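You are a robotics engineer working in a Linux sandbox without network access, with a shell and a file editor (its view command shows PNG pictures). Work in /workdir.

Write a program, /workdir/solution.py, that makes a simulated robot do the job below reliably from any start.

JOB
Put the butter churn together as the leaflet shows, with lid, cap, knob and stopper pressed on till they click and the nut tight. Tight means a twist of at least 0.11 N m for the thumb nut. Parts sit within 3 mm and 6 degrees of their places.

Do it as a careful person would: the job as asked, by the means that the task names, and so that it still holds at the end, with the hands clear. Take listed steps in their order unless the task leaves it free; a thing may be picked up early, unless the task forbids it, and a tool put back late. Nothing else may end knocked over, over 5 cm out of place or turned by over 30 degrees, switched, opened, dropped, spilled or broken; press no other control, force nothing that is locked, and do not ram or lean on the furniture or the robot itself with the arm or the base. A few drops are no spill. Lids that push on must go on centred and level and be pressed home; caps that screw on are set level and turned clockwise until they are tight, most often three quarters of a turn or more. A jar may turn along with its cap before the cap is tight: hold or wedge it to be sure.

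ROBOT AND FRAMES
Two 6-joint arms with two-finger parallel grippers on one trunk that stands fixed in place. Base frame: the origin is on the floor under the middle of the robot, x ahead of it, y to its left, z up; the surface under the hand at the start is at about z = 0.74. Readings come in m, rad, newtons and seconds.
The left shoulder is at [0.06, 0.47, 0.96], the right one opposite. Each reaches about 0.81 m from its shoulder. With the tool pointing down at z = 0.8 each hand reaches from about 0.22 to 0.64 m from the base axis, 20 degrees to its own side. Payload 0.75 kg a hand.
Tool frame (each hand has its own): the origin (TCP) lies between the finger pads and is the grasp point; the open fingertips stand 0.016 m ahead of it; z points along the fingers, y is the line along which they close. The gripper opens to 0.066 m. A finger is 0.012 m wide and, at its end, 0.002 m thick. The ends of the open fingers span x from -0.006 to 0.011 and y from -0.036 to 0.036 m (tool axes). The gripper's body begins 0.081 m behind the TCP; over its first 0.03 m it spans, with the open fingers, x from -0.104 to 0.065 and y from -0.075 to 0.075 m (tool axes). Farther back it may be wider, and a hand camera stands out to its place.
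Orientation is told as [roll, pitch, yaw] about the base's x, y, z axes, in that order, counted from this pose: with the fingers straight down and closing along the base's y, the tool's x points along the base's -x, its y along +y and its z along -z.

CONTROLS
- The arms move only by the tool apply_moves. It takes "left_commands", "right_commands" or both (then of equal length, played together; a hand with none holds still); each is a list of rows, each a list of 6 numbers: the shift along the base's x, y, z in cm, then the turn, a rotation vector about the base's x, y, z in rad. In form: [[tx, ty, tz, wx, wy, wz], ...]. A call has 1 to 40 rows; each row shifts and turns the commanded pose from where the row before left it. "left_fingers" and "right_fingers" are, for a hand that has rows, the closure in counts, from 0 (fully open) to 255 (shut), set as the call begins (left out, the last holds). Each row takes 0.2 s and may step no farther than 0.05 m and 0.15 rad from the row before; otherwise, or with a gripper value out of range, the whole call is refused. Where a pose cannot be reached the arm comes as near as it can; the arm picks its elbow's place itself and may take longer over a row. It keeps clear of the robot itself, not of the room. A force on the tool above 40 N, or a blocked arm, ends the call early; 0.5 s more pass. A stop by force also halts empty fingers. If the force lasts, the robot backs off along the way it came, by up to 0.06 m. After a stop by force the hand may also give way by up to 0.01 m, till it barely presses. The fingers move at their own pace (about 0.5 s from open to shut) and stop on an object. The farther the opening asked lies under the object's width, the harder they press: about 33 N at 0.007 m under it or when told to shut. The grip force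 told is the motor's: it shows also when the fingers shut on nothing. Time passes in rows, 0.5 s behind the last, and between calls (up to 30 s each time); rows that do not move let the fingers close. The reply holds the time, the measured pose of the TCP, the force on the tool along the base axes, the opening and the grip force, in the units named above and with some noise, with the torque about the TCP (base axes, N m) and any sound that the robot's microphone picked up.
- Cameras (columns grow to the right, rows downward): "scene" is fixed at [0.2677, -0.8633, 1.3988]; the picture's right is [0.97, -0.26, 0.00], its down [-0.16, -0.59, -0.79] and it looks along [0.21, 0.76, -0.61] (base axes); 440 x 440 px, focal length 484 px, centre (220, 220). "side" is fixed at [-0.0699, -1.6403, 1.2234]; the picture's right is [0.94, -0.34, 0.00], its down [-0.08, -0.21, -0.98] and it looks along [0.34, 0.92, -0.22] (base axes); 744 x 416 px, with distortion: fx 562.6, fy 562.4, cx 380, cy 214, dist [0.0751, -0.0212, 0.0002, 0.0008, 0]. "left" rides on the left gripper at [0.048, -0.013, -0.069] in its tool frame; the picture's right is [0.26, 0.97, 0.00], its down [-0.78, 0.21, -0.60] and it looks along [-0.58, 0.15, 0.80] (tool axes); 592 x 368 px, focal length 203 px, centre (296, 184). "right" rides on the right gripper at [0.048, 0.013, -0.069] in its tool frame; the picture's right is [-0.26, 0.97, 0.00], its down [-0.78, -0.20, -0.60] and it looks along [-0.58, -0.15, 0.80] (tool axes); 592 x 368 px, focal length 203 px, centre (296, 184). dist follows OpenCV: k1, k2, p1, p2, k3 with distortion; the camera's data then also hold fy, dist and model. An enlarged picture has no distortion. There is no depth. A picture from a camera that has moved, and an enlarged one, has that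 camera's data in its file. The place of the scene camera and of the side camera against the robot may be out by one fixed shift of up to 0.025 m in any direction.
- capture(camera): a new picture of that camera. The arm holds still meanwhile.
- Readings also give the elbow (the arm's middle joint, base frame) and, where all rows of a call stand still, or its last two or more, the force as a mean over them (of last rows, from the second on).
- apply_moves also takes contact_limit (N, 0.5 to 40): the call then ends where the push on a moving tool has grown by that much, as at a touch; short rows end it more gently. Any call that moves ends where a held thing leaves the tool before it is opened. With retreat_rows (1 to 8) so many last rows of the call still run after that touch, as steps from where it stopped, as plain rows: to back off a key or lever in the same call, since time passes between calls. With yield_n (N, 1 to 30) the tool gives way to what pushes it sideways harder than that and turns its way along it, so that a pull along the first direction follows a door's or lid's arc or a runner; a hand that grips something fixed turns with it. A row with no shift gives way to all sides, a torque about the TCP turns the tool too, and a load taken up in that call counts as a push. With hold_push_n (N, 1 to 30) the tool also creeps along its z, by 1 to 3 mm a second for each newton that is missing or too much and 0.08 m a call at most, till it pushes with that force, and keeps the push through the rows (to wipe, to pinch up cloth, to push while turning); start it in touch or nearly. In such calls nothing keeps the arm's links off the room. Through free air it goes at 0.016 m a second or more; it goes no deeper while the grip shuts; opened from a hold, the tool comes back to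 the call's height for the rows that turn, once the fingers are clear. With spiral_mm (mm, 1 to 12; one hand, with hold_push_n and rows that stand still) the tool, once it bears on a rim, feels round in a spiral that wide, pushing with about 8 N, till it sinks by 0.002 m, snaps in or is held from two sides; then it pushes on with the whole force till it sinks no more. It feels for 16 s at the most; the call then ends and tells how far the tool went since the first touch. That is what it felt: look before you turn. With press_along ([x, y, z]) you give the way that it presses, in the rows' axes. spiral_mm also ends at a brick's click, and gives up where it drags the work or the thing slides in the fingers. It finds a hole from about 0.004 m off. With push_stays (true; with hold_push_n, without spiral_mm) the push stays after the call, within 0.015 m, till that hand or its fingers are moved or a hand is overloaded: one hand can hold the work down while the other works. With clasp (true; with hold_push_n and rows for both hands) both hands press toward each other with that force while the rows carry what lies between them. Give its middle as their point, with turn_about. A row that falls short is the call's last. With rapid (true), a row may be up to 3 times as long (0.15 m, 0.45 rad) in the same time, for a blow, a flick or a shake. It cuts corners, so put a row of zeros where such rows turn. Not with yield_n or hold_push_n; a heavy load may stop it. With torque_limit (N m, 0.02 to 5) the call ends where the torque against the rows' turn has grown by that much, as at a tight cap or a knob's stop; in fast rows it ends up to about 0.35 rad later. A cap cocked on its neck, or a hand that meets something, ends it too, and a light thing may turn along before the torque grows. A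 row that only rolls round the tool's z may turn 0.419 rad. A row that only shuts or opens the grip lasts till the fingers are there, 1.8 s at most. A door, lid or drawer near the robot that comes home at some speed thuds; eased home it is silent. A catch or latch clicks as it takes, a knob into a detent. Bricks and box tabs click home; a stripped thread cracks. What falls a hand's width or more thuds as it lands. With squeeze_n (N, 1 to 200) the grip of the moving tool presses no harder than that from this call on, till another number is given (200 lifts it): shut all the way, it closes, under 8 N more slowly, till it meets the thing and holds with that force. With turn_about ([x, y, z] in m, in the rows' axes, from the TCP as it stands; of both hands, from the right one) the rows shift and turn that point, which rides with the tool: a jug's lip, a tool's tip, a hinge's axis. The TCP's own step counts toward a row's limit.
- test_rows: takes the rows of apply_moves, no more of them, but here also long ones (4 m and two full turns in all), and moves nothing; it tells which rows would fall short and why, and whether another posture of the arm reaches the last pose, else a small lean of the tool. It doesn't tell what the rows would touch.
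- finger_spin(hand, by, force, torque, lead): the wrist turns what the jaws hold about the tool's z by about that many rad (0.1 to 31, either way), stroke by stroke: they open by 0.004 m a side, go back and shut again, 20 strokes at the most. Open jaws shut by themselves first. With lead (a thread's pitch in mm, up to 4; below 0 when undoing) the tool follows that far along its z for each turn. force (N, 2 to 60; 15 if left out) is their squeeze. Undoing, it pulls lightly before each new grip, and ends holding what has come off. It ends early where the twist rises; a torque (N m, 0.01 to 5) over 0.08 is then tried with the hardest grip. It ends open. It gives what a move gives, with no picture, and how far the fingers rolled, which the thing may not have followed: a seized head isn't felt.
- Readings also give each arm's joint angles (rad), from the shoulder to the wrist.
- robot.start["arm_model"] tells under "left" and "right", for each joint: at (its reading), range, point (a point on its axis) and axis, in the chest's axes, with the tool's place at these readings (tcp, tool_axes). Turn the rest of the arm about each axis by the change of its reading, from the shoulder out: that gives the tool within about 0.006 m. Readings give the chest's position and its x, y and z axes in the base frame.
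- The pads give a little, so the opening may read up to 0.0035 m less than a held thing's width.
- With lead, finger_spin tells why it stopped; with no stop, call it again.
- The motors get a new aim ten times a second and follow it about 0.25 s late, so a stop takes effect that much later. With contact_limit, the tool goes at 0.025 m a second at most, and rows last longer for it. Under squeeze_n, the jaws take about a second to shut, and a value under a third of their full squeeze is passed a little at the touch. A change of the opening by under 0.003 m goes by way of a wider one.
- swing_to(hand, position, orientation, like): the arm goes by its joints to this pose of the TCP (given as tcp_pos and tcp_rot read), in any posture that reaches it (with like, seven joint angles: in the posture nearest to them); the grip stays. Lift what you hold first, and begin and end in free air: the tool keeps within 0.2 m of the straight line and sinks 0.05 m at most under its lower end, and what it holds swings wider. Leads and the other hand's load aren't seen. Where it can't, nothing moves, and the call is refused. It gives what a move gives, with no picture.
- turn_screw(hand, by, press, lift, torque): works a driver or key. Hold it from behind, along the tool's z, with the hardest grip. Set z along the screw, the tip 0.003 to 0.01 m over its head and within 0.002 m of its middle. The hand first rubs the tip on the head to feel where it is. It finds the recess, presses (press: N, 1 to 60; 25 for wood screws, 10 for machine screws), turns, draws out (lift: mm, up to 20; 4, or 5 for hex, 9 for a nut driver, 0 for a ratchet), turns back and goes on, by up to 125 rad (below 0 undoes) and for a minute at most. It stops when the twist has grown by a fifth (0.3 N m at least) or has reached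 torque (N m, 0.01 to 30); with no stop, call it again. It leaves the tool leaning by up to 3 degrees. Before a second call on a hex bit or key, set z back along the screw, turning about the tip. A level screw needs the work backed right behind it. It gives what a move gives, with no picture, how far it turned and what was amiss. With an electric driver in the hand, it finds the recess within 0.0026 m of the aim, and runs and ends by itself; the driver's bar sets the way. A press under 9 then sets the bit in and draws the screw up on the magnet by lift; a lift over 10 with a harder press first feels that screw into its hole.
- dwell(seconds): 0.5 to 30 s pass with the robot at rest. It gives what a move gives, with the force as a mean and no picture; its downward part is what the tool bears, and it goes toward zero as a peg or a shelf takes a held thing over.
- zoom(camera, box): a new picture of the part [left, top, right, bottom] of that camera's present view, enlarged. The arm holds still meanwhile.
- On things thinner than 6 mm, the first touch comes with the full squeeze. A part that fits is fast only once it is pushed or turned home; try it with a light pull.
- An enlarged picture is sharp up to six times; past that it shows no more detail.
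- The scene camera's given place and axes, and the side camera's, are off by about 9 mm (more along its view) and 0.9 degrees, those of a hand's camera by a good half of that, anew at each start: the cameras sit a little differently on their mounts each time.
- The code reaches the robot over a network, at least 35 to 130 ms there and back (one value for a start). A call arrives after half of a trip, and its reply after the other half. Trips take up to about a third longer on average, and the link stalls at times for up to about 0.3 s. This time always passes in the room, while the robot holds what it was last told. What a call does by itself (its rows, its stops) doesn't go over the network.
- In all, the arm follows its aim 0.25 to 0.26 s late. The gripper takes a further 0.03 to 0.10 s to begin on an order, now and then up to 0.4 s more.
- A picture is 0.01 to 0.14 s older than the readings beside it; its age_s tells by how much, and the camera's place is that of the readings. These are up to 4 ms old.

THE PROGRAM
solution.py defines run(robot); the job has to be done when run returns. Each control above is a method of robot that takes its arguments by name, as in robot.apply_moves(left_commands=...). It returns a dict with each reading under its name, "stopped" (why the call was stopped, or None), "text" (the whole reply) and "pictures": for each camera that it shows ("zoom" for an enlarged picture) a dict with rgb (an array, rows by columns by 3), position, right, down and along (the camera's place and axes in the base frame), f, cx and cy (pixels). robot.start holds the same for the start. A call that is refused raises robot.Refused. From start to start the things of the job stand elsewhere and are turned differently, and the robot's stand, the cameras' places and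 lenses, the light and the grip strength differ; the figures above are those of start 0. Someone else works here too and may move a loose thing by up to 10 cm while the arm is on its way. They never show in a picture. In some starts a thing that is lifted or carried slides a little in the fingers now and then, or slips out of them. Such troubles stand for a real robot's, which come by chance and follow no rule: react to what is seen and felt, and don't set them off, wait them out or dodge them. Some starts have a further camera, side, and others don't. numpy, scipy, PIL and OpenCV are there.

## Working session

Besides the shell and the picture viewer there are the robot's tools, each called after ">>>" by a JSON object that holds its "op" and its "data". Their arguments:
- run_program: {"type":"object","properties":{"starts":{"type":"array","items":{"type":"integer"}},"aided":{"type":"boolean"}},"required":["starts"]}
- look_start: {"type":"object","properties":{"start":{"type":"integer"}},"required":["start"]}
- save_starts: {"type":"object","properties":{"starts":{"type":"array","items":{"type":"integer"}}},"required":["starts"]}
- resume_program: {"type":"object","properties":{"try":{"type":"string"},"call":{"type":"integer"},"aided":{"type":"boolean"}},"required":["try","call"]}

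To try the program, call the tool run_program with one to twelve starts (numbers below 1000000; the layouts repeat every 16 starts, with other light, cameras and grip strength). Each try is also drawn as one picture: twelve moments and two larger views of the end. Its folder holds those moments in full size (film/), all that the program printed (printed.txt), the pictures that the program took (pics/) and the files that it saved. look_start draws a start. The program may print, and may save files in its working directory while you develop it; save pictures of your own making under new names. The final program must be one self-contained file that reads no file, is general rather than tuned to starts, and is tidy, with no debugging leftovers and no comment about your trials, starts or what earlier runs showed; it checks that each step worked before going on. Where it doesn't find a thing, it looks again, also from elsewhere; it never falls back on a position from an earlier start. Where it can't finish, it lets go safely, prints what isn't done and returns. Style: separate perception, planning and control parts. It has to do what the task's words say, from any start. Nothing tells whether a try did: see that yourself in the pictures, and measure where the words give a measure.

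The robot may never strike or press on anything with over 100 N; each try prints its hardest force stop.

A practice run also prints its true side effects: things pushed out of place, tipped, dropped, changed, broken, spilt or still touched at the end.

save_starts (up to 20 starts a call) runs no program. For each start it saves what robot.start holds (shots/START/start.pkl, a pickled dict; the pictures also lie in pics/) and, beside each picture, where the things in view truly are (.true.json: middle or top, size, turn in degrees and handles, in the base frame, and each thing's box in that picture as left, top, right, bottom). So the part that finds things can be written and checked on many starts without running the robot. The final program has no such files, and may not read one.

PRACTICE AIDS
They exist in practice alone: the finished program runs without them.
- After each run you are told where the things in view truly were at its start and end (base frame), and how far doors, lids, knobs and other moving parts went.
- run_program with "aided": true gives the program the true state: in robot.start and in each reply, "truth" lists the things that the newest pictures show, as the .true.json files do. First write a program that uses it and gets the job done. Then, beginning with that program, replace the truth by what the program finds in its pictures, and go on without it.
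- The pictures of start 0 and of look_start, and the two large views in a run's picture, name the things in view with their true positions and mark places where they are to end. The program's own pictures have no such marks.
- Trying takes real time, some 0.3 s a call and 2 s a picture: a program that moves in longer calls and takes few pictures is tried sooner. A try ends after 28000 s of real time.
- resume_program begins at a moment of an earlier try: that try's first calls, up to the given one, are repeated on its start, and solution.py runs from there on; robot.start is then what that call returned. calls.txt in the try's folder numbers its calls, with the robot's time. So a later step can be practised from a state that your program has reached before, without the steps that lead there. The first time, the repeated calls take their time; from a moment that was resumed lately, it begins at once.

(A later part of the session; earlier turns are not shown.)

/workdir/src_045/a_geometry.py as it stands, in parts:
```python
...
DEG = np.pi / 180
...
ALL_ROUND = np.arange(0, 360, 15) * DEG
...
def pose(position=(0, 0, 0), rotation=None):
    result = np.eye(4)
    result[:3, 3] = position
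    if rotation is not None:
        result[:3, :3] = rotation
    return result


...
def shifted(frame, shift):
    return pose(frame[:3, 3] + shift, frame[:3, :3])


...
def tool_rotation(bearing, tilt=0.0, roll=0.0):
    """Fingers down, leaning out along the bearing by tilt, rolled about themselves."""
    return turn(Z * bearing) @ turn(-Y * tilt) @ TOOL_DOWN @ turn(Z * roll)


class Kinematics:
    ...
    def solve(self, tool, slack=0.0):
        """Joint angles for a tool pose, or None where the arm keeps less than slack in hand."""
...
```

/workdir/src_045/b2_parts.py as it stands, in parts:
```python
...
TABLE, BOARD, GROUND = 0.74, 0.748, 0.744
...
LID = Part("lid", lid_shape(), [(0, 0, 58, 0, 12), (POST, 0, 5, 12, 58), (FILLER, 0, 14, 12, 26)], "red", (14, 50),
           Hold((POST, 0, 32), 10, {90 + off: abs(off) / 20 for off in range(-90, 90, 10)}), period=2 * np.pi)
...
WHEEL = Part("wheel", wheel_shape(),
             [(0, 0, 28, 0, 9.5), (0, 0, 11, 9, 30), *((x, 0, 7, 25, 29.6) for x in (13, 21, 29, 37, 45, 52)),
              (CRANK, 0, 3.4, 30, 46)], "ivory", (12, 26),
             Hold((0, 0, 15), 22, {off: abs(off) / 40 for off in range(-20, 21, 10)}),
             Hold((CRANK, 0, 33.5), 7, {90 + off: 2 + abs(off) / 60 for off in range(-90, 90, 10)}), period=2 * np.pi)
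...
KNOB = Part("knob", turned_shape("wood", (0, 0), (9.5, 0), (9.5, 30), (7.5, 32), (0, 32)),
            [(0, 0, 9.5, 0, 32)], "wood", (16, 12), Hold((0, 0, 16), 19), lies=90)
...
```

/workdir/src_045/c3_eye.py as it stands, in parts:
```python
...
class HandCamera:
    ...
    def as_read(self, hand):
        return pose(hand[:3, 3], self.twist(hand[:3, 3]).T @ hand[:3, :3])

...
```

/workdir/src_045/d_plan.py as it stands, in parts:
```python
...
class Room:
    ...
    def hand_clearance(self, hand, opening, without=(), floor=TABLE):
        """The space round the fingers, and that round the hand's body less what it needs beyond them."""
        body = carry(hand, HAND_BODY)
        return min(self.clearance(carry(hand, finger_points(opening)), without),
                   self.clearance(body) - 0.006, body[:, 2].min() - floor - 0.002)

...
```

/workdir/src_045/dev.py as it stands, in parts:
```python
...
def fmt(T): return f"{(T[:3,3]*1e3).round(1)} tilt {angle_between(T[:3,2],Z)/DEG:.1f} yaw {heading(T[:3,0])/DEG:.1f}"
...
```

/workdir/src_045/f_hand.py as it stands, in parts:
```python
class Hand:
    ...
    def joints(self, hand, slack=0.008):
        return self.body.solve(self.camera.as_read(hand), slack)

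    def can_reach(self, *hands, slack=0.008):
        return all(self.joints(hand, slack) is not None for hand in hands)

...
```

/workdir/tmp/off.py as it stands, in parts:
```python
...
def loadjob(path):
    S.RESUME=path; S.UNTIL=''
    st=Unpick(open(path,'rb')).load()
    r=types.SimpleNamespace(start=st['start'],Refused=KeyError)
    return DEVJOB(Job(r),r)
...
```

```bash
cd /workdir; cat src/b2_parts.py src/c2_search.py
```

```text
FULL_OPENING = 0.066
FINGERTIP, NUT_GRIP = np.array([[3.0, 0, 16.0], [0.9, 0, 16.0]]) * MM
TABLE, BOARD, GROUND = 0.74, 0.748, 0.744

# Distances in mm: the lid's post and filler from its middle, the crank's pin from the wheel's.
POST, FILLER, CRANK = 38.0, -34.0, 50.7
GEAR_TEETH, WHEEL_TEETH = 12, 26
JAR_RINGS = np.array([54.1, 42.2])
JAR_WEIGHT = 6.5  # N


def finger_ring(z, opening, side):
    """Corners of a finger's section, in mm."""
    back = 16 - z
    near, far, inner, outer = 8 + 0.198 * back, -1.94 - 0.358 * back, 0.101 * back - 0.1, 1.63 + 0.446 * back
    return [(x, side * (opening / MM / 2 + y), z)
            for x, y in ((near, inner), (near, outer), (far, outer), (far, inner))]


def jaws(opening):
    """The two fingers in the tool's frame."""
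    shape = Shape()
    for side in (-1, 1):
        shape.taper(finger_ring(16, opening, side), finger_ring(-22, opening, side), "black")
        shape.solid(finger_ring(-21, opening, side) + finger_ring(-42, opening, side))
        shape.solid([(x, side * (opening / MM / 2 + y), z) for y in (6.2, 31) for x, z in
                     ((-24, -41), (20, -39), (26.5, -45), (28, -52), (24, -58), (20, -80), (-25, -80))])
    return shape


def jar_shape():
    shape = Shape().lathe([(55.5, 1), (55.5, 130), (51.6, 130)], solid=False)
    shape.lathe([(radius, 0) for radius in JAR_RINGS], solid=False)
    return shape.lathe([(11.1, 7.3), (11.1, 23.3), (8.3, 23.3), (5.2, 20.1), (5.2, 8)], "ivory", faint=(4,))


def shaft_end_shape(step):
    """The square and the pin at the top of the paddle."""
    shape = Shape().prism(box(-3.2, 3.2, 3.2), 129.8, 139.3, step=step)
    return shape.lathe([(2.6, 139.3), (2.6, 145.6), (1.7, 147.8), (0, 147.8)])


def paddle_shape():
    shape = shaft_end_shape(1.5).lathe([(0, 0), (3.5, 0), (5, 2), (5, 129.8), (2.5, 129.8)], "steel", faint=(2, 4))
    for k, (low, high) in enumerate([(23.7, 50.7), (57.9, 84.7)] * 2):
        shape.prism(box(6, 41, 2.75) @ turn(Z * k * np.pi / 2)[:2, :2].T, low, high, "wood", step=3.5)
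    return shape


def lid_shape():
    shape = Shape().lathe([(48.5, 0), (51, 8.2), (58, 8.2), (58, 14.2), (12, 14.2)], "red", faint=(4,))
    shape.lathe([(11.5, 15.2), (5.3, 15.2), (5.3, 5)], "brass", faint=(2,))
    shape.lathe([(13.9, 14.2), (13.9, 25.8), (10, 25.8), (10, 5)], "red", at=(FILLER, 0), faint=(3,))
    shape.lathe([(11, 14.2), (11, 16.2), (5, 16.2)], "red", at=(POST, 0), faint=(2,))
    return shape.lathe([(5, 16.2), (5, 47.3), (4, 47.3), (4, 55.5), (3, 57.6), (0, 57.6)], "steel", at=(POST, 0))


def gear_shape():
    shape = Shape().lathe([(0, 0), (9.33, 0), (9.33, 9.5), (5.5, 9.5)], "brass", faint=(3,))
    shape.teeth(GEAR_TEETH, 15 * DEG, [(9.33, 1.3), (12, 1.1), (13.8, 0.4)], 0.1, 9.4)
    return shape.prism(box(-3.55, 3.55, 3.55), 0, 9.5, step=0.9, hole=True)


def wheel_shape():
    shape = Shape().lathe([(0, 0), (23.5, 0), (23.5, 9.6), (11, 9.6), (11, 30.2), (5.35, 30.2), (5.35, 9)],
                          "ivory", faint=(6,))
    shape.teeth(WHEEL_TEETH, 0.0, [(23.5, 1.3), (26, 1.25), (28, 0.35)], 0.2, 9.4)
    shape.prism(box(9, 58.1, 7), 25.6, 29.6, "ivory", hidden=(3,))
    return shape.lathe([(3.4, 29.6), (3.4, 45.1), (2.3, 46.1), (0, 46.1)], "steel", at=(CRANK, 0))


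def turned_shape(material, *profile, faint=()):
    return Shape().lathe(profile, material, faint=faint)


class Hold:
    """A place to grip a part, in mm: the point on which the fingertips close, and the width there.

    They close along the part's y, turned by one of the turns (degrees, each with its cost) or by half a round more.
    A round part has no turns.
    """

    def __init__(self, point, width, turns=None):
        self.point, self.width = np.array(point) * MM, width * MM
        self.turns = turns and [((angle + half) * DEG, cost) for angle, cost in turns.items() for half in (0, 180)]


class Part:
    """A loose thing: its looks, its bulk as cylinders (x, y, radius, low, high), and where it can be held.

    mark is the height and the radius of its most telling patch, which is of the given material.
    period is the turn after which it looks the same, 0 for a round thing; lies is its tilt once it has fallen over.
    leans is the range of the fingers' angle to its axis (degrees) in which it can be put in its place.
    """

    def __init__(self, name, shape, bulk, material, mark, *holds, period=0.0, lies=None, leans=(-10, 10)):
        self.name, self.shape, self.material, self.period, self.lies = name, shape, material, period, lies
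        self.bulk, self.mark, self.holds, self.width = np.array(bulk) * MM, np.array(mark) * MM, holds, holds[0].width
        self.leans = np.array(leans) * DEG
        self.corners = shape.creases[ConvexHull(shape.creases[:, :3]).vertices, :3]
        self.hull = np.vstack([circle(12 if r < 0.02 else 24) * r + (x, y, z) for x, y, r, low, high in self.bulk
                               for z in np.linspace(low, high, 2 + int((high - low) / 0.03))])
        self.height = self.hull[:, 2].max()
        self.middle = np.array([0, 0, self.height / 2])
        self.size = float(np.ptp(self.hull, axis=0).max())

    def lowest(self, frame):
        return carry(frame, self.corners)[:, 2].min()

    def highest(self, frame):
        return carry(frame, self.corners)[:, 2].max()

    def allows(self, lean, excess):
        return self.leans[0] - excess < lean < self.leans[1] + excess

    def distance(self, points):
        """The least distance from points in the part's frame to its bulk, below 0 inside."""
        out = np.linalg.norm(points[:, None, :2] - self.bulk[:, :2], axis=2) - self.bulk[:, 2]
        up = np.maximum(self.bulk[:, 3] - points[:, 2:], points[:, 2:] - self.bulk[:, 4])
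        return np.min(np.hypot(np.maximum(out, 0), np.maximum(up, 0)) + np.minimum(np.maximum(out, up), 0))


JAR = Part("jar", jar_shape(), [(0, 0, 56, 0, 130)], "ivory", (0, 25), Hold((0, 53.7, 108), 4), leans=(-60, 60))
PADDLE = Part("paddle", paddle_shape(), [(0, 0, 5, 0, 148), (0, 0, 41, 23, 83)], "wood", (54, 22),
              Hold((0, 0, 121), 10), period=np.pi, lies=110, leans=(-20, 70))
LID = Part("lid", lid_shape(), [(0, 0, 58, 0, 12), (POST, 0, 5, 12, 58), (FILLER, 0, 14, 12, 26)], "red", (14, 50),
           Hold((POST, 0, 32), 10, {90 + off: abs(off) / 20 for off in range(-90, 90, 10)}), period=2 * np.pi)
GEAR = Part("gear", gear_shape(), [(0, 0, 13.8, 0, 9.5)], "brass", (6, 12),
            Hold((0, 0, 2.5), 27, dict.fromkeys(range(0, 180, 30), 0)), period=np.pi / 2)
CAP = Part("cap", turned_shape("black", (0, 0), (8, 0), (8, 11), (6, 13), (0, 13)),
           [(0, 0, 8, 0, 13)], "black", (7, 8), Hold((0, 0, 3.5), 16), lies=90)
WHEEL = Part("wheel", wheel_shape(),
             [(0, 0, 28, 0, 9.5), (0, 0, 11, 9, 30), *((x, 0, 7, 25, 29.6) for x in (13, 21, 29, 37, 45, 52)),
              (CRANK, 0, 3.4, 30, 46)], "ivory", (12, 26),
             Hold((0, 0, 15), 22, {off: abs(off) / 40 for off in range(-20, 21, 10)}),
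             Hold((CRANK, 0, 33.5), 7, {90 + off: 2 + abs(off) / 60 for off in range(-90, 90, 10)}), period=2 * np.pi)
NUT = Part("nut", turned_shape("steel", (0, 0), (12.5, 0), (13.5, 1), (13.5, 11), (12.5, 12), (4.35, 12), (4.35, 2),
                               faint=(6,)),
           [(0, 0, 13.5, 0, 12)], "steel", (7, 13), Hold((0, 0, 4), 26), leans=(0, 0))
KNOB = Part("knob", turned_shape("wood", (0, 0), (9.5, 0), (9.5, 30), (7.5, 32), (0, 32)),
            [(0, 0, 9.5, 0, 32)], "wood", (16, 12), Hold((0, 0, 16), 19), lies=90)
STOPPER = Part("stopper", turned_shape("blue", (0, 0), (8, 0), (9.8, 4), (9.8, 10), (13, 10), (13, 19.9), (11, 22),
                                       (0, 22), faint=(2,)),
               [(0, 0, 10, 0, 10), (0, 0, 13, 10, 22)], "blue", (14, 13), Hold((0, 0, 12.5), 26), lies=70)
PARTS = [JAR, PADDLE, LID, GEAR, CAP, WHEEL, NUT, KNOB, STOPPER]
SHAFT_END = shaft_end_shape(0.7)

# Where each part's origin belongs: on which other part, and where in that one's frame (mm).
SEATS = {PADDLE: (JAR, (0, 0, 8)), LID: (JAR, (0, 0, 122)), GEAR: (LID, (0, 0, 15.5)), CAP: (LID, (0, 0, 26.1)),
         WHEEL: (LID, (POST, 0, 16.2)), NUT: (LID, (POST, 0, 47.5)), KNOB: (WHEEL, (CRANK, 0, 29.6)),
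         STOPPER: (LID, (FILLER, 0, 15.8))}
THREAD_LENGTH, THREAD_PITCH = 6.9 * MM, 1.25 * MM
# The round parts that, once on, never shift against another one, with their places in its frame (mm).
RIDERS = {LID: {part: SEATS[part][1] for part in (CAP, NUT, STOPPER)}, WHEEL: {NUT: (0, 0, 31.3)}}


def seat_of(part, spin=0.0):
    return spun(spin, np.array(SEATS[part][1]) * MM)




# The merit from which a fit counts as the part, and that from which no other stance or place is tried.
FOUND, LIKELY, SURE = 0.27, 0.42, 0.55

# Hue in degrees, its tolerance, and the least and greatest saturation of each coloured material.
HUES = {"red": (0, 14, 0.36, 1.0), "blue": (213, 22, 0.42, 1.0), "green": (122, 40, 0.2, 1.0),
        "wood": (28, 10, 0.33, 0.78), "brass": (42, 13, 0.62, 1.0), "ivory": (36, 22, 0.10, 0.36)}


def ramp(values, low, high):
    return np.clip((values - low) / (high - low), 0, 1)


def material_maps(rgb):
    """For each material, how well each pixel's colour suits it."""
    hue, saturation, value = cv2.split(cv2.cvtColor(rgb.astype(np.float32) / 255, cv2.COLOR_RGB2HSV))
    maps = {name: ramp(np.abs(wrap(hue - middle, 360)), 1.5 * width, 0.7 * width) * ramp(value, 0.06, 0.14)
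            * ramp(saturation, low - 0.06, low + 0.04) * ramp(saturation, high + 0.1, high)
            for name, (middle, width, low, high) in HUES.items()}
    maps["ivory"] = np.maximum(maps["ivory"], 0.75 * ramp(saturation, 0.25, 0.15)) * ramp(value, 0.25, 0.45)
    maps["black"] = ramp(value, 0.36, 0.2) * ramp(saturation * value, 0.12, 0.05)
    maps["steel"] = ramp(saturation, 0.35, 0.2) * ramp(value, 0.12, 0.25)
    return np.array([maps[name] for name in MATERIALS])


def direction_maps(view):
    """For each of eight directions, how clear an edge with that normal lies near each pixel."""
    across, down = (cv2.Sobel(view.blurred(0.7), cv2.CV_32F, *order) / 4 for order in ((1, 0), (0, 1)))
    xx, yy, xy = (np.mean(a * b, axis=2) for a, b in ((across, across), (down, down), (across, down)))
    power, angle = np.hypot(xx - yy, 2 * xy), np.arctan2(2 * xy, xx - yy) / 2
    clear = power / (power + max(0.05, 2.5 * np.sqrt(np.median(power))) ** 2)
    maps = [(clear * np.cos(angle - k * np.pi / 8) ** 12).astype(np.float32) for k in range(8)]
    return np.array([0.5 * m + 0.5 * cv2.dilate(m, np.ones((3, 3))) for m in maps])


def aimed(view, point, scale, half):
    """The view turned toward a point, at so many pixels per metre there and so many to each side."""
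    rotation = turn_onto(view.camera[:3, 2], point - view.eye) @ view.camera[:3, :3]
    f = scale * norm(point - view.eye)
    source, target = (np.array([[a, 0, c[0]], [0, a, c[1]], [0, 0, 1]])
                      for a, c in ((view.f, view.centre), (f, (half, half))))
    warp = source @ view.camera[:3, :3].T @ rotation @ np.linalg.inv(target)
    smooth = cv2.GaussianBlur(view.rgb, (0, 0), max(0.3, 0.4 * view.scale(point) / scale))
    rgb = cv2.warpPerspective(smooth, warp, (2 * half + 1,) * 2, flags=cv2.INTER_LINEAR | cv2.WARP_INVERSE_MAP,
                              borderMode=cv2.BORDER_REPLICATE)
    return View({"rgb": rgb, "f": f, "cx": half + 0.5, "cy": half + 0.5}, pose(view.eye, rotation))


def slide(shape, guesses, view, radius, grain):
    """Slides each guessed pose across the view; gives (score, pose) at its best place, best first."""
    outlines = []
    for guess in guesses:
        points, _, _ = view.edges(shape, guess)
        outlines.append(carry(guess, points))
    shown = np.vstack(outlines)
    if len(shown) < 8:
        return []
    middle = (shown.min(axis=0) + shown.max(axis=0)) / 2
    scale = min(1 / grain, view.scale(middle))
    travel = int(radius * scale) + 1
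    size = int(np.linalg.norm(shown - middle, axis=1).max() * scale * 1.3) + 2
    local = aimed(view, middle, scale, travel + size)
    local.screens = view.screens
    maps = np.concatenate([direction_maps(local), material_maps(local.rgb)])
    windows = np.lib.stride_tricks.sliding_window_view(maps, (2 * travel + 1,) * 2, axis=(1, 2))
    offsets = np.hypot(*np.mgrid[-travel:travel + 1, -travel:travel + 1]) / travel
    results = []
    for guess in guesses:
        _, pixels, normals = local.edges(shape, guess)
        spots, materials = shape.patches(carry(inverse(guess), view.eye))
        seen = local.shows(carry(guess, spots))
        directions = np.round(np.arctan2(normals[:, 1], normals[:, 0]) * 8 / np.pi).astype(int) % 8
        scores = -0.05 * offsets ** 2
        for weight, layers, places in ((0.7, directions, pixels),
                                       (0.3, 8 + materials[seen], local.project(carry(guess, spots[seen])))):
            some = np.random.default_rng(0).permutation(len(layers))[:300]
            if len(some):
                columns, rows = np.clip(np.round(places[some]).astype(int) - travel, 0, 2 * size).T
                scores = scores + weight * windows[layers[some], rows, columns].mean(axis=0)
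        row, column = np.unravel_index(np.argmax(scores), scores.shape)
        ray = local.ray(local.centre + (column - travel, row - travel))
        results.append((scores[row, column], turned_about(guess, turn_onto(middle - view.eye, ray), view.eye)))
    return sorted(results, key=lambda result: -result[0])


class Survey:
    """A view spread out on a level, in which the patches that may be parts are picked out."""

    STEP = 2 * MM

    def __init__(self, view, middle, radius):
        offsets = np.arange(-radius, radius, self.STEP)
        self.view = view
        self.points = np.dstack([*np.meshgrid(middle[0] + offsets, middle[1] + offsets),
                                 np.full((len(offsets),) * 2, middle[2])])
        self.free = view.shows(self.points.reshape(-1, 3)).reshape(self.points.shape[:2])
        smooth = cv2.GaussianBlur(view.rgb, (0, 0), max(0.4, 0.3 * view.scale(middle) * self.STEP))
        rgb = cv2.remap(smooth, view.project(self.points).astype(np.float32), None, cv2.INTER_LINEAR,
                        borderMode=cv2.BORDER_REPLICATE)
        self.materials = dict(zip(MATERIALS, material_maps(rgb)))
        self.tones, ground = (np.log(image + np.float32(20)) for image in (rgb, cv2.medianBlur(rgb, 35)))
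        self.contrast = ramp(np.abs(self.tones - ground).max(axis=2), 0.04, 0.2)
        self.inside = ndimage.binary_erosion(self.free, iterations=2)

    def blobs(self, material, radius):
        """How much more of a material there is at each place than round it."""
        suits = self.materials[material]
        if material in ("ivory", "steel"):
            suits = 0.3 * (1 - self.materials["green"]) + 0.7 * np.maximum(suits, 0.6 * self.materials["steel"])
            suits = suits * self.contrast
        inner, outer = (cv2.GaussianBlur((suits * self.inside).astype(np.float32), (0, 0), share * radius / self.STEP,
                                         borderType=cv2.BORDER_CONSTANT) for share in (0.6, 1.3))
        return inner - outer

    def rings(self, radii):
        """How well edges follow circles of these radii round each place."""
        across, down = (cv2.Sobel(self.tones.mean(axis=2), cv2.CV_32F, *order) / 4 for order in ((1, 0), (0, 1)))
        edges = (across + 1j * down) ** 2
        edges *= self.inside / (np.abs(edges) + 0.05 ** 2)
        reach = int(max(radii) / self.STEP) + 4
        offsets = np.add.outer(1j * np.arange(-reach, reach + 1), np.arange(-reach, reach + 1))
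        kernel = sum(np.exp(-0.5 * (np.abs(offsets) - radius / self.STEP) ** 2) for radius in radii)
        return signal.fftconvolve(edges, kernel / kernel.sum() * np.exp(-2j * np.angle(offsets)), "same").real

    def patches(self, part):
        """The places where the part's mark may be, as (strength, point). The glass shows by the rings of its foot."""
        strength = self.rings(JAR_RINGS * MM) if part is JAR else self.blobs(part.material, part.mark[1])
        peaks = (strength > 0.07) & (strength == ndimage.maximum_filter(strength, int(3 * part.mark[1] / self.STEP)))
        level = self.points[0, 0, 2] + part.mark[0] - 0.01
        return [(float(value), self.view.on_level(self.view.project(point), level))
                for value, point in zip(strength[peaks], self.points[peaks])]

    def boards(self):
        """Places on the green boards, a centimetre apart."""
        green = ndimage.binary_opening((self.materials["green"] > 0.5) & self.free, iterations=8)
        return self.points[::5, ::5, :2][green[::5, ::5]]

    def share(self, material, points):
        """How much of the ground at the points is of a material."""
        cells = np.round((np.asarray(points)[:, :2] - self.points[0, 0, :2]) / self.STEP).astype(int)
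        columns, rows = np.clip(cells, 0, len(self.free) - 1).T
        free = self.free[rows, columns]
        return float(self.materials[material][rows, columns][free].mean()) if free.any() else 0.0


def standing_poses(part, point):
    """The part upright, turned every way, with its mark at a point."""
    return [spun(angle, point - Z * part.mark[0]) for angle in np.arange(0, part.period or DEG, 10 * DEG)]


def spun_poses(part, frame, most=7.5 * DEG):
    """The part turned either way, by so much at most."""
    most, step = min(most, part.period / 2), (2.5 if most < 10 * DEG else 5) * DEG
    return [frame @ spun(k * step) for k in sorted(range(-round(most / step), round(most / step) + 1), key=abs)]


def leaning_poses(part, frame, angles, count=6):
    """The part tipped about its mark by these angles (degrees) in all directions."""
    pivot = carry(frame, Z * part.mark[0])
    return [turned_about(frame, turn(way * angle * DEG), pivot) for angle in angles for way in circle(count)]


def fallen_poses(part, point):
    """The part on its side, with its mark over a point that was found for it standing."""
    spins = np.arange(0, part.period or DEG, 45 * DEG)
    poses = [frame for spin in spins
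             for frame in leaning_poses(part, spun(spin, point - Z * part.mark[0]), [part.lies], 24)]
    return [shifted(frame, Z * (point[2] - part.mark[0] - part.lowest(frame))) for frame in poses]
```

```bash
cd /workdir; cat src/c_fit.py src/c3_eye.py
```

```text
# =============================================================================
# Perception
# =============================================================================

class View:
    """A picture with the pose of its camera and the things that stand in its way."""

    def __init__(self, picture, camera=None, screens=()):
        self.rgb = picture["rgb"]
        self.f, self.centre = picture["f"], np.array([picture["cx"], picture["cy"]]) - 0.5
        self.camera = camera_pose(picture) if camera is None else camera
        self.screens = list(screens)
        self.size = np.array(self.rgb.shape[1::-1])
        self.tones = np.log(self.rgb.astype(np.float32) + 20)
        self.blurs = {}

    @property
    def eye(self):
        return self.camera[:3, 3]

    def blurred(self, sigma):
        if sigma not in self.blurs:
            self.blurs[sigma] = cv2.GaussianBlur(self.tones, (0, 0), sigma)
        return self.blurs[sigma]

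    def project(self, points):
        local = (np.asarray(points) - self.eye) @ self.camera[:3, :3]
        return self.centre + self.f * local[..., :2] / np.maximum(local[..., 2:], 1e-3)

    def ray(self, pixels):
        flat = (np.asarray(pixels, float) - self.centre) / self.f
        return unit(np.concatenate([flat, np.ones_like(flat[..., :1])], axis=-1) @ self.camera[:3, :3].T)

    def on_level(self, pixels, height):
        rays = self.ray(pixels)
        return self.eye + rays * (height - self.eye[2]) / np.minimum(rays[..., 2:], -1e-3)

    def scale(self, point):
        """Pixels per metre at a point."""
        return self.f / np.maximum((point - self.eye) @ self.camera[:3, 2], 0.02)

    def shows(self, points, margin=3):
        pixels = self.project(points)
        free = np.all((pixels > margin) & (pixels < self.size - 1 - margin), axis=1)
        for shape, frame in self.screens:
            back = inverse(frame)
            free &= ~shape.hides(carry(back, points), carry(back, self.eye))
        return free

    def edges(self, shape, frame):
        """A shape's edge points in its own frame, their pixels and their normals in the picture."""
        points, tangents = shape.outline(carry(inverse(frame), self.eye))
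        placed = carry(frame, points)
        pixels = self.project(placed)
        along = self.project(placed + tangents @ frame[:3, :3].T * 1e-4) - pixels
        keep = self.shows(placed) & (np.hypot(*along.T) > 0.15e-4 * self.scale(frame[:3, 3]))
        return points[keep], pixels[keep], unit(along[keep])[:, ::-1] * [1, -1]

    def steps(self, pixels, normals, pace, reach=9, most=4):
        """Offsets and strengths of the strongest colour steps across each edge point."""
        image = self.blurred(round(max(0.6, 0.55 * pace), 1))
        offsets = np.arange(-reach - 2, reach + 3) * pace
        across = pixels[:, None] + offsets[None, :, None] * normals[:, None]
        aside = (normals[:, ::-1] * [1, -1])[:, None] * max(pace, 1.2)
        lines = [cv2.remap(image, (across + k * aside).astype(np.float32), None, cv2.INTER_LINEAR,
                           borderMode=cv2.BORDER_REPLICATE) for k in (-1, 0, 1)]
        mean = sum(lines) / 3
        slope = np.sqrt(np.mean((mean[:, 2:] - mean[:, :-2]) ** 2, axis=2))
        sideways = np.sqrt(np.mean((lines[2] - lines[0])[:, 2:-2] ** 2, axis=2)) * pace / max(pace, 1.2)
        left, middle, right = slope[:, :-2], slope[:, 1:-1], slope[:, 2:]
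        peak = (middle > left) & (middle >= right) & (middle > 1.3 * sideways)
        faint = max(0.02, 2.5 * np.median(slope.min(axis=1) + np.quantile(slope, 0.3, axis=1)))
        strength = np.where(peak, middle ** 2 / (middle ** 2 + (1.5 * faint) ** 2), 0)
        place = offsets[2:-2] + pace * 0.5 * (left - right) / np.minimum(left - 2 * middle + right, -1e-6) * peak
        best = np.argsort(-middle * peak, axis=1)[:, :most]
        return np.take_along_axis(place, best, 1), np.take_along_axis(strength, best, 1)


def camera_pose(picture):
    axes = Rotation.from_matrix(np.array([picture["right"], picture["down"], picture["along"]]).T)
    return pose(picture["position"], axes.as_matrix())


class Fit:
    """A fitted pose, the share of the edges that were found, and the pose's uncertainty."""

    def __init__(self, frame, score=0.0, count=0, spread_of_pose=None):
        self.frame, self.score, self.count, self.covariance = frame, score, count, spread_of_pose
        self.colour, self.shown, self.hand = 0.5, 1.0, None

    @property
    def merit(self):
        return self.score * (0.5 + 0.5 * self.colour) * min(1.0, self.count / 40)

    def doubt(self, point=(0, 0, 0)):
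        """Standard deviation of a point of the thing, in its worst direction."""
        if self.covariance is None:
            return np.inf
        rates = np.hstack([np.eye(3), np.cross(np.eye(3), np.asarray(point, float)).T])
        return float(np.sqrt(np.linalg.eigvalsh(rates @ self.covariance @ rates.T)[-1]))


def fit_pose(shape, guess, views, search=2 * MM, freedom=(20 * MM, 0.3, 0.3), anchor=None):
    """Moves a shape from a guess until its edges lie on the pictures' edges.

    freedom says how far the place, the lean and the spin may differ from the anchor's.
    A thing that changes between the views has a list of shapes.
    """
    shapes = shape if isinstance(shape, list) else [shape] * len(views)
    frame, anchor = guess.copy(), guess if anchor is None else anchor
    stiffness = np.diag(1 / np.repeat(freedom, (3, 2, 1)) ** 2)
    finest = min(1 / view.scale(frame[:3, 3]) for view in views)
    widths = [search]
    while widths[-1] > 3.5 * finest:
        widths.append(widths[-1] * 0.55)
    for width in widths + [widths[-1]]:
        matches = []
        for view, shown in zip(views, shapes):
            points, pixels, normals = view.edges(shown, frame)
            scales = view.scale(carry(frame, points))
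            near = scales > 1.45 * scales.min(initial=np.inf)
            for group in (near, ~near):
                if group.sum() >= 8:
                    scale = scales[group].mean()
                    offsets, strengths = view.steps(pixels[group], normals[group], max(0.8, width * scale / 7))
                    found = np.sum(pixels[group] * normals[group], axis=1)[:, None] + offsets
                    matches.append((view, points[group], normals[group], found, strengths,
                                    max(0.7, width * scale / 4), scale))
        if not matches:
            return Fit(guess)
        linear = [(*edge_misses(view, frame, points, normals, found), strengths, sigma)
                  for view, points, normals, found, strengths, sigma, _ in matches]
        homeward = np.r_[frame[:3, :3].T @ (anchor[:3, 3] - frame[:3, 3]),
                         turn_vector(frame[:3, :3].T @ anchor[:3, :3])]
        step = np.zeros(6)
        for ease in (1.6, 1.2, 1.0, 0.8):
            normal, pull = stiffness.copy(), stiffness @ homeward
            for misses, rates, strengths, sigma in linear:
                likely = strengths * np.exp(-0.5 * ((misses - (rates @ step)[:, None]) / (sigma * ease)) ** 2)
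                weights = likely / (likely.sum(axis=1, keepdims=True) + 0.15) / (sigma * ease) ** 2
                normal += rates.T @ (rates * weights.sum(axis=1)[:, None])
                pull += rates.T @ np.sum(weights * misses, axis=1)
            step = np.linalg.solve(normal, pull)
        frame = frame @ pose(step[:3], turn(step[3:]))
    hits = []
    for view, points, normals, found, strengths, _, scale in matches:
        misses, _ = edge_misses(view, frame, points, normals, found)
        hits.append(np.max(strengths * np.exp(-0.5 * (misses / max(0.9, 0.18 * MM * scale)) ** 2), axis=1))
    hits = np.concatenate(hits)
    return Fit(frame, float(hits.mean()), len(hits), np.linalg.inv(normal))


def edge_misses(view, frame, points, normals, found):
    """Pixels from each edge point to its candidates, and how they change with the pose."""
    seen = inverse(view.camera) @ frame
    local = carry(seen, points)
    flat = local[:, :2] / local[:, 2:]
    misses = found - np.sum((view.centre + view.f * flat) * normals, axis=1)[:, None]
    gradient = view.f / local[:, 2:] * np.c_[normals, -np.sum(normals * flat, axis=1)] @ seen[:3, :3]
    return misses, np.hstack([gradient, np.cross(points, gradient)])




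def colour_share(shape, frame, view):
    """How well the picture's colours agree with the shape's materials."""
    spots, materials = shape.patches(carry(inverse(frame), view.eye))
    spots = carry(frame, spots)
    seen = view.shows(spots)
    if not seen.any():
        return 0.5
    pixels = view.project(spots[seen]).astype(np.float32)[None]
    colours = cv2.remap(cv2.blur(view.rgb, (3, 3)), pixels, None, cv2.INTER_LINEAR)
    return float(material_maps(colours)[materials[seen], 0, np.arange(seen.sum())].mean())


def best_fit(shape, guesses, view, radius, freedom, depths=(0,), keep=4):
    """Searches a view round the guesses, nearer and farther too, and fits the likeliest."""
    size = float(np.ptp(shape.creases[:, :3], axis=0).max())
    grain = float(np.clip(size / 50, 0.4 * MM, 1.3 * MM))
    middle = shape.creases[:, :3].mean(axis=0)
    guesses = [shifted(guess, unit(carry(guess, middle) - view.eye) * depth) for guess in guesses for depth in depths]
    if size > 0.11 and radius > 0.007:
        guesses += [shifted(guesses[len(depths) // 2], way * share * radius) for share in (0.4, 0.8) for way in circle(8)]
    best = Fit(guesses[0])
    for _, guess in slide(shape, guesses, view, radius, grain)[:keep]:
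        fit = fit_pose(shape, guess, [view], max(3.5 * grain, 2 * MM), freedom)
        fit.colour = colour_share(shape, fit.frame, view)
        if fit.merit > best.merit:
            best = fit
    if size > 0.07 and freedom[1] > 0.03:
        best = rocked(shape, best, view, freedom)
    best.shown = best.count / max(len(shape.outline(carry(inverse(best.frame), view.eye))[0]), 1)
    return best


def rocked(shape, fit, view, freedom):
    """A tall or wide thing can fit at its foot and miss at its top: tries it leaning each way."""
    for lap in range(3):
        start = fit
        for way in circle(6) @ turn(Z * lap):
            other = fit_pose(shape, start.frame @ pose(rotation=turn(way * 2 * DEG)), [view], 3 * MM, freedom)
            if other.score > fit.score + 0.01 and other.count > 0.8 * fit.count:
                fit = other
        if fit is start:
            break
    fit.colour = colour_share(shape, fit.frame, view)
    return fit


def any_stance(part, fit, guess, measure):
    """Where a part does not fit upright, tries whether it leans on an edge or has fallen over."""
    if fit.merit >= SURE or part in (JAR, LID):
        return fit
    frame = fit.frame if fit.merit > 0.2 else guess
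    point = carry(frame, Z * part.mark[0])
    stances = [leaning_poses(part, spun(heading(frame[:3, 0]), point - Z * part.mark[0]), (14, 28))]
    if part.lies:
        stances.append(fallen_poses(part, np.r_[point[:2], part.mark[0] + part.lowest(frame)]))
    for other in map(measure, stances):
        if other.merit > fit.merit + 0.04:
            fit = other
    return fit


def discounted(part, fit, level=GROUND):
    """Marks down a fit that is mostly hidden, or far off the level on which the part must rest."""
    fit.score *= ramp(fit.shown, 0.2, 0.65) * ramp(abs(part.lowest(fit.frame) - level), 0.045, 0.025)
    return fit


def settled(part, fit, level=GROUND):
    fit.frame = shifted(fit.frame, Z * (level - part.lowest(fit.frame)))
    return fit


def search(part, surveys, known, mistaken, level=GROUND):
    """The best fit of a part in the surveys, away from the known parts and from places that have proved wrong."""
    known = {other: frame for other, frame in known.items() if other is not part}
    radius = 0.012 + 0.1 * part.size

    def measure(view, poses):
        view = copy.copy(view)
        view.screens = view.screens + [(other.shape, frame) for other, frame in known.items()
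                                       if norm((frame[:3, 3] - poses[0][:3, 3])[:2]) < other.size + part.size]
        fit = best_fit(part.shape, poses, view, radius, (20 * MM, 0.2, 0.3))
        return settled(part, discounted(part, fit, level), level)

    def is_free(view, point):
        hidden = (other.shape.hides(carry(inverse(frame), [point - Z * 0.01]), carry(inverse(frame), view.eye))[0]
                  for other, frame in known.items() if other is not JAR)
        return not any(hidden) and all(norm((point - wrong)[:2]) > 0.03 for wrong in mistaken)

    spots = sorted(((strength, survey.view, point) for survey in surveys for strength, point in survey.patches(part)
                    if is_free(survey.view, point)), key=lambda spot: -spot[0])
    tried = []
    for strength, view, point in spots[:12]:
        poses = standing_poses(part, point)
        fit = measure(view, poses)
        if fit.merit >= SURE:
            return fit
        tried.append((strength + fit.merit, view, poses[0], fit))
    best = Fit(pose())
    for _, view, guess, fit in sorted(tried, key=lambda entry: -entry[0])[:5]:
        best = max(best, any_stance(part, fit, guess, partial(measure, view)), key=lambda fit: fit.merit)
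        if best.merit >= SURE:
            break
    return best


class HandCamera:
    """The camera on one hand. It measures its own place from the fingers, and the hand's true lean from
    things known to stand upright, so that it can tell where the fingers truly point."""

    def __init__(self, robot, arm):
        self.robot, self.arm = robot, arm
        self.blank = View(robot.start["pictures"][arm.hand])
        self.given = inverse(arm.tool) @ self.blank.camera
        self.mount = self.given.copy()
        self.lean = np.zeros(3)

    def twist(self, point):
        return turn(turn(Z * self.arm.body.bearing(point)) @ self.lean)

    def true(self, tool):
        return pose(tool[:3, 3], self.twist(tool[:3, 3]) @ tool[:3, :3])

    def as_read(self, hand):
        return pose(hand[:3, 3], self.twist(hand[:3, 3]).T @ hand[:3, :3])

    @property
    def hand(self):
        return self.true(self.arm.tool)

    def view(self, points=None, margin=0.0, screens=()):
        """A new picture, enlarged to the given points and a margin round them."""
        self.blank.camera = self.hand @ self.mount
        picture = take_picture(self.robot, self.arm.hand, self.blank, points, margin)
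        self.arm.notice(camera_pose(picture) @ inverse(self.given))
        hand = self.hand
        view = View(picture, hand @ self.mount, [(jaws(self.arm.width), hand), *screens])
        view.hand = hand
        return view

    def locate(self, shape, guesses, radius, freedom=(10 * MM, 0.08, 0.2), depths=(0,), screens=(), keep=4):
        """Finds a shape within a radius of the guesses, and looks closer where that pays."""
        corners = shape.creases[::5, :3]
        view = self.view(np.vstack([carry(guess, corners) for guess in guesses]), radius, screens)
        fit = best_fit(shape, guesses, view, radius, freedom, depths, keep)
        if fit.merit > 0.15 and radius > 0.25 * np.ptp(corners, axis=0).max():
            view = self.view(carry(fit.frame, corners), 3 * MM, screens)
            fit = best_fit(shape, [fit.frame], view, 3 * MM, freedom, (-2 * MM, 0, 2 * MM), 2)
        fit.hand = view.hand
        SHOW(view, shape, fit)  #dev
        return fit

    def track(self, shape, frame, screens=(), freedom=(3 * MM, 0.004, 0.003)):
        """Follows a shape whose turn is known and whose place is nearly so, even where little of it shows."""
        view = self.view(carry(frame, shape.creases[::5, :3]), 7 * MM, screens)
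        fit = max((fit_pose(shape, frame, [view], search * MM, freedom) for search in (1.5, 4)), key=lambda f: f.score)
        if fit.score < 0.65:
            slid = best_fit(shape, [frame], view, 9 * MM, freedom, (-4 * MM, 0, 4 * MM))
            fit = slid if slid.score > fit.score + 0.03 and slid.count > 0.6 * fit.count else fit
        fit.colour, fit.hand = colour_share(shape, fit.frame, view), view.hand
        SHOW(view, shape, fit)  #dev
        return fit

    def takes_in(self, points, hand):
        """Whether all the points would be in the picture with the hand in a pose."""
        self.blank.camera, self.blank.screens = hand @ self.mount, []
        return self.blank.shows(points, 10).all()

    def foresee(self, shape, frame, hand, screens=(), point=(0, 0, 0)):
        """How uncertain a point of a shape would be if it were measured with the hand in a pose."""
        self.blank.camera, self.blank.screens = hand @ self.mount, [(jaws(self.arm.width), hand), *screens]
        points, _, normals = self.blank.edges(shape, frame)
        _, rates = edge_misses(self.blank, frame, points, normals, 0.0)
        prior = np.diag(1 / np.repeat((20 * MM, 0.03, 0.1), (3, 2, 1)) ** 2)
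        return Fit(frame, spread_of_pose=np.linalg.inv(rates.T @ rates + prior)).doubt(point)

    def level(self, fit, gain=1.0):
        """Learns the hand's lean from a thing that stands upright; moves the fit to match."""
        correction = turn(gain * turn_vector(turn_onto(fit.frame[:3, 2], Z)))
        pivot = fit.hand[:3, 3]
        self.lean = turn(-Z * self.arm.body.bearing(pivot)) @ turn_vector(correction @ self.twist(pivot))
        fit.frame, fit.hand = (turned_about(frame, correction, pivot) for frame in (fit.frame, fit.hand))

    def finger_views(self):
        """The fingers as they stand, wide and enlarged, in the tool's frame."""
        tips = carry(self.hand, [FINGERTIP + Y * side * self.arm.width / 2 for side in (-1, 1)])
        views = [self.view(), self.view(tips, 0.018)]
        for view in views:
            view.camera, view.screens = self.given, []
        return [(jaws(self.arm.width), view) for view in views]

    def calibrate(self, sights):
        shapes, views = map(list, zip(*sights))
        guesses = [pose(unit(FINGERTIP - self.given[:3, 3]) * depth) for depth in np.arange(-14, 15, 4) * MM]
        fit = max((fit_pose(shapes, guess, views, 3 * MM, (6 * MM, 0.01, 0.01), pose())
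                   for _, guess in slide(shapes[0], guesses, views[0], 0.016, 0.5 * MM)[:3]), key=lambda f: f.score)
        self.mount = inverse(fit.frame) @ self.given
        log('calib', self.arm.hand, round(fit.score, 2), fit.frame[:3, 3] * 1e3, turn_vector(fit.frame[:3, :3]) / DEG)  #dev
        return fit.score > 0.55


def take_picture(robot, camera, wide, points=None, margin=0.0):
    """The camera's whole picture, or the part of it that holds the points."""
    if points is not None:
        points = np.asarray(points)
        pixels = wide.project(points)
        border = (margin * (1.0 + 0.5 * np.linalg.norm(pixels - wide.centre, axis=1) / wide.f)
                  * np.array([wide.scale(point) for point in points]))[:, None]
        low, high = (np.clip(corner, 0, wide.size) for corner in
                     ((pixels - border).min(axis=0), (pixels + border).max(axis=0)))
        share = max(np.max((high - low) / wide.size), 1 / 6)
        if share < 0.85:
            half = wide.size * share / 2
            middle = np.clip((low + high) / 2, half, wide.size - half)
            box = [int(round(v)) for v in (*(middle - half), *(middle + half))]
            return robot.zoom(camera=camera, box=box)["pictures"]["zoom"]
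    return robot.capture(camera=camera)["pictures"][camera]
```

```bash
cd /workdir; cat tmp/off.py; sed -n '/^class Kinematics/,$p' src/a_geometry.py
```

```text
import sys,glob,pickle,time,types
sys.path.insert(0,'/workdir')
from solution import *
import solution as S
def loadjob(path):
    S.RESUME=path; S.UNTIL=''
    st=Unpick(open(path,'rb')).load()
    r=types.SimpleNamespace(start=st['start'],Refused=KeyError)
    return DEVJOB(Job(r),r)
if __name__=='__main__':
  for ck,part in (('runs/036_start9/ck_lid.pkl',GEAR),('runs/036_start5/ck_nut.pkl',KNOB)):
    job=loadjob(ck); fr=job.room.places[part]; print(fmt(fr),job.room.back)
    for h in job.hands:
        G=h.grips(part,fr); print(h.name,len(G),h.best_grip(part)[0])
        for c,g in G[:8]:
            way=[fr@g,fr@g@pose(-Z*.025),fr@standoff(part,g,.028)]
            op=h.opening_for(part)
            print('  ',round(c,2),round(angle_between((fr@g)[:3,2],-Z)/DEG),h.joints(fr@g),[round(job.room.clearance(carry(w,finger_points(op)),[part])*1e3) for w in way],[round(job.room.clearance(carry(w,HAND_BODY))*1e3) for w in way],round(carry(way[0],HAND_BODY)[:,2].min(),3),h.can_reach(way[-1]))
class Kinematics:
    """One arm: waist, shoulder, elbow and a three-joint wrist, with the same signs on both sides."""

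    USED = [0, 1, 3, 4, 5, 6]
    MARGINS = np.array([0.1, 0.03, 0.1, 0.1, 0.1, 0.1])
    WRIST_TO_TOOL = np.array([[0, 0, 1.0], [0, 1, 0], [-1, 0, 0]])

    def __init__(self, start, hand):
        model = start["arm_model"][hand]
        point, axis = (np.array(model[key])[self.USED] for key in ("point", "axis"))
        at = np.array(model["at"])[self.USED]
        self.shoulder = np.array(start["chest position"]) + point[1]
        self.upper = norm(point[2] - point[1])
        self.fore = norm(point[4] - point[2])
        self.hand = norm(np.array(model["tcp"]) - point[4])
        mirror = np.sign(axis[0, 2])
        self.signs = np.array([mirror, 1, 1, mirror, 1, mirror])
        self.crook = np.arccos((point[2] - point[1])[2] / self.upper) - at[1]
        self.limits = np.sort(np.array(model["range"])[self.USED] * self.signs[:, None], axis=1)

    def joints_of(self, angles):
        return np.array(angles)[self.USED] * self.signs

    def angles_of(self, q):
        return [float(a) for a in np.insert(q * self.signs, 2, 0.0)]

    def bearing(self, point):
        return heading(point - self.shoulder)

    def reach(self, point):
        return norm((point - self.shoulder)[:2])

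    def slack(self, tool):
        """How much farther the wrist could go from the shoulder."""
        return self.upper + self.fore - norm(tool[:3, 3] - tool[:3, 2] * self.hand - self.shoulder)

    def chain(self, q):
        """Axis and place of each joint, and the tool's pose."""
        waist = turn(Z * q[0])
        elbow = self.shoulder + waist @ turn(Y * (q[1] + self.crook)) @ Z * self.upper
        fore = waist @ turn(Y * (q[1] + q[2] - np.pi / 2))
        wrist = elbow + fore[:, 0] * self.fore
        rolled = fore @ turn(X * q[3])
        bent = rolled @ turn(Y * q[4])
        tool = pose(wrist + bent[:, 0] * self.hand, bent @ turn(X * q[5]) @ self.WRIST_TO_TOOL)
        axes = np.array([Z, waist[:, 1], waist[:, 1], fore[:, 0], rolled[:, 1], bent[:, 0]])
        return axes, np.array([self.shoulder, self.shoulder, elbow, wrist, wrist, wrist]), tool

    def forward(self, q):
        return self.chain(q)[2]

    def jacobian(self, q):
        axes, places, tool = self.chain(q)
        return np.hstack([np.cross(axes, tool[:3, 3] - places), axes]).T

    def torques(self, q, burden):
        """What gravity puts on each joint; the burden is a weight (N) at a point in the tool's frame."""
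        axes, places, tool = self.chain(q)
        weights = ((1.9, places[2], 2), (9.0, places[3], 3), (4.3, carry(tool, [-0.02, 0, -0.133]), 6),
                   (burden[0], carry(tool, burden[1]), 6))
        return sum(weight * np.sum(np.cross(point - places, -Z) * axes, axis=1) * (np.arange(6) < joints)
                   for weight, point, joints in weights)

    def solve(self, tool, slack=0.0):
        """Joint angles for a tool pose, or None where the arm keeps less than slack in hand."""
        wrist = tool[:3, 3] - tool[:3, 2] * self.hand - self.shoulder
        span, a, b = norm(wrist), self.upper, self.fore
        if not 0.12 < span < a + b - slack - 1e-5:
            return None
        waist = heading(wrist)
        shoulder = (np.arccos(wrist[2] / span) - self.crook
                    - np.arccos((a * a + span * span - b * b) / (2 * a * span)))
        elbow = np.pi + self.crook - np.arccos((a * a + b * b - span * span) / (2 * a * b))
        m = (turn(Z * waist) @ turn(Y * (shoulder + elbow - np.pi / 2))).T @ tool[:3, :3] @ self.WRIST_TO_TOOL.T
        q = np.array([waist, shoulder, elbow, np.arctan2(m[1, 0], -m[2, 0]),
                      np.arccos(np.clip(m[0, 0], -1, 1)), np.arctan2(m[0, 1], m[0, 2])])
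        if slack and (np.any(q < self.limits[:, 0] + self.MARGINS) or np.any(q > self.limits[:, 1] - self.MARGINS)
                      or q[4] < 0.2 or abs(q[3]) > 1.7):
            return None
        return q
```

```bash
cd /workdir; cat > tmp/o9.py <<'EOF'
import sys; sys.path.insert(0,'/workdir/tmp')
from off import *
job=loadjob('runs/045_start7/ck_nut.pkl'); room=job.room
print(job.hands[1].body.limits.T)
seat=room.seat(KNOB); print(fmt(seat), fmt(room.places[WHEEL]), fmt(room.places[LID]))
for h in job.hands:
    print(h.name,h.camera.lean/DEG)
    for spin in ALL_ROUND[::3]:
        hand=pose(seat[:3,3]+Z*0.031,tool_rotation(0,0,spin))
        q=h.body.solve(h.camera.as_read(hand))
        print(round(spin/DEG),q,h.joints(hand,0.015) is not None,round(room.hand_clearance(hand,KNOB.width+.012,(),TABLE+.005),4),h.can_reach(shifted(hand,Z*.05)))
EOF
python3 tmp/o9.py
```

```text
[[-3.05 -1.82  0.03 -3.05 -1.83 -3.05]
 [ 3.05  1.22  3.11  3.05  2.2   3.05]]
[253.8  45.8 906.2] tilt 0.8 yaw 70.1 [236.9  -2.1 876.7] tilt 0.8 yaw 70.1 [274.4   2.2 862. ] tilt 0.6 yaw -173.1
left [-5.06  2.5   0.01]
0 [-1.18  0.39  1.45  0.09  1.27 -1.21] True 0.012 True
45 [-1.18  0.39  1.45  0.09  1.27 -0.42] True 0.0121 True
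90 [-1.18  0.39  1.45  0.09  1.27  0.36] True 0.012 True
135 [-1.18  0.39  1.45  0.09  1.27  1.15] True 0.0119 True
180 [-1.18  0.39  1.45  0.09  1.27  1.93] True 0.012 True
225 [-1.18  0.39  1.45  0.09  1.27  2.72] True 0.012 True
270 [-1.18  0.39  1.45  0.09  1.27 -2.78] True 0.0119 True
315 [-1.18  0.39  1.45  0.09  1.27 -1.99] True 0.0119 True
right [-0.05 -1.76  0.01]
0 [1.21 0.8  0.73 0.   1.64 1.21] True 0.012 False
45 [1.21 0.8  0.73 0.   1.64 2.  ] True 0.0121 False
90 [1.21 0.8  0.73 0.   1.64 2.78] True 0.012 False
135 [ 1.21  0.8   0.73  0.    1.64 -2.72] True 0.0119 False
180 [ 1.21  0.8   0.73  0.    1.64 -1.93] True 0.012 False
225 [ 1.21  0.8   0.73  0.    1.64 -1.15] True 0.012 False
270 [ 1.21  0.8   0.73  0.    1.64 -0.36] True 0.0119 False
315 [1.21 0.8  0.73 0.   1.64 0.43] True 0.0119 False
```

```bash
cd /workdir; sed -n '/===== paddle/,$p' runs/045_start4/log.txt | grep "truth paddle\|truth jar" | head -6; grep -n "calib\|lean" runs/045_start4/log.txt | head -20; sed -n '97,104p' runs/045_start4/calls.txt | cut -c1-400; ls runs/045_start4/pics | sed -n '60,100p' | tr '\n' ' '
```

```text
[102 168s]    truth jar [0.279, -0.009, 0.805] -164.0 tilt 0 [0.74, 0.87]
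[102 168s]    truth paddle [0.314, -0.094, 0.981] 169.0 tilt 8 [0.899, 1.062]
[113 195s]    truth jar [0.279, -0.009, 0.805] -164.0 tilt 0 [0.74, 0.87]
[113 195s]    truth paddle [0.318, -0.106, 0.965] 169.0 tilt 9 [0.883, 1.047]
[124 222s]    truth jar [0.279, -0.009, 0.805] -164.0 tilt 0 [0.74, 0.87]
[124 222s]    truth paddle [0.319, -0.106, 0.964] 169.0 tilt 9 [0.882, 1.046]
1:[11 14s] calib left 0.85 [-1.39  0.47  0.52] [-0.14  0.01 -0.5 ]
2:[20 19s] calib right 0.83 [-4.2  -4.33  9.08] [0.97 0.05 0.26]
17:[58 81s]   lean right [3.4  0.94 0.  ] [ 0.87  0.73  0.8  -0.02  1.56  0.27]
20:[61 85s]   lean right [ 3.41  1.26 -0.01] [ 0.92  0.68  1.1  -0.07  1.34 -0.03]
22:[63 88s]   lean right [ 3.31  1.23 -0.01] [ 0.92  0.7   1.16 -0.06  1.26 -0.04]
31:[78 114s]   lean right [ 3.13  1.56 -0.02] [ 1.28  0.6   1.2  -0.08  1.32  0.09]
35:[82 122s]   lean right [-0.86 -0.33 -0.02] [0.65 0.83 0.94 0.47 0.36 2.53]
37:[86 137s]   lean right [-0.97  1.25 -0.01] [ 0.79  0.89  0.96 -0.48  0.38 -2.54]
39:[88 140s]   lean right [-1.14  1.   -0.02] [ 0.79  0.94  0.99 -0.61  0.29 -2.41]
42:[90 143s]   lean right [-1.17  1.01 -0.02] [ 0.79  0.95  0.99 -0.61  0.28 -2.4 ]
45:[92 145s]   lean right [-1.05  0.89 -0.02] [ 0.78  0.94  1.   -0.6   0.29 -2.42]
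48:[94 148s]   lean right [-1.1   0.97 -0.02] [ 0.79  0.95  0.97 -0.59  0.31 -2.43]
67:[109 184s]   lean left [-3.14  0.67  0.  ] [-1.09  0.43  1.1   0.    1.61  0.03]
83:[120 210s]   lean left [-3.09  0.75  0.  ] [-1.14  0.41  1.13  0.06  1.59  0.01]
99:[131 237s]   lean left [-3.06  0.76  0.  ] [-1.14  0.41  1.13  0.06  1.58  0.01]
115:[142 264s]   lean left [-3.09  0.75  0.  ] [-1.14  0.41  1.13  0.05  1.58  0.01]
131:[153 290s]   lean left [-3.06  0.76  0.  ] [-1.14  0.41  1.13  0.05  1.59  0.01]
147:[164 317s]   lean left [-3.07  0.75  0.  ] [-1.14  0.41  1.13  0.05  1.58  0.01]
97 152.5 s apply_moves
98 152.6 s zoom
99 162.7 s apply_moves
100 167.7 s apply_moves
101 167.7 s zoom
102 168.0 s zoom
103 169.6 s apply_moves
104 171.0 s apply_moves
059_zoom.png 062_zoom.json 062_zoom.png 064_zoom.json 064_zoom.png 065_zoom.json 065_zoom.png 067_zoom.json 067_zoom.png 070_zoom.json 070_zoom.png 071_zoom.json 071_zoom.png 072_zoom.json 072_zoom.png 074_zoom.json 074_zoom.png 077_zoom.json 077_zoom.png 083_zoom.json 083_zoom.png 086_zoom.json 086_zoom.png 096_zoom.json 096_zoom.png 099_zoom.json 099_zoom.png 100_zoom.json 100_zoom.png 101_zoom.json 101_zoom.png 102_zoom.json 102_zoom.png 106_zoom.json 106_zoom.png 109_zoom.json 109_zoom.png 111_zoom.json 111_zoom.png 113_zoom.json 113_zoom.png 
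```

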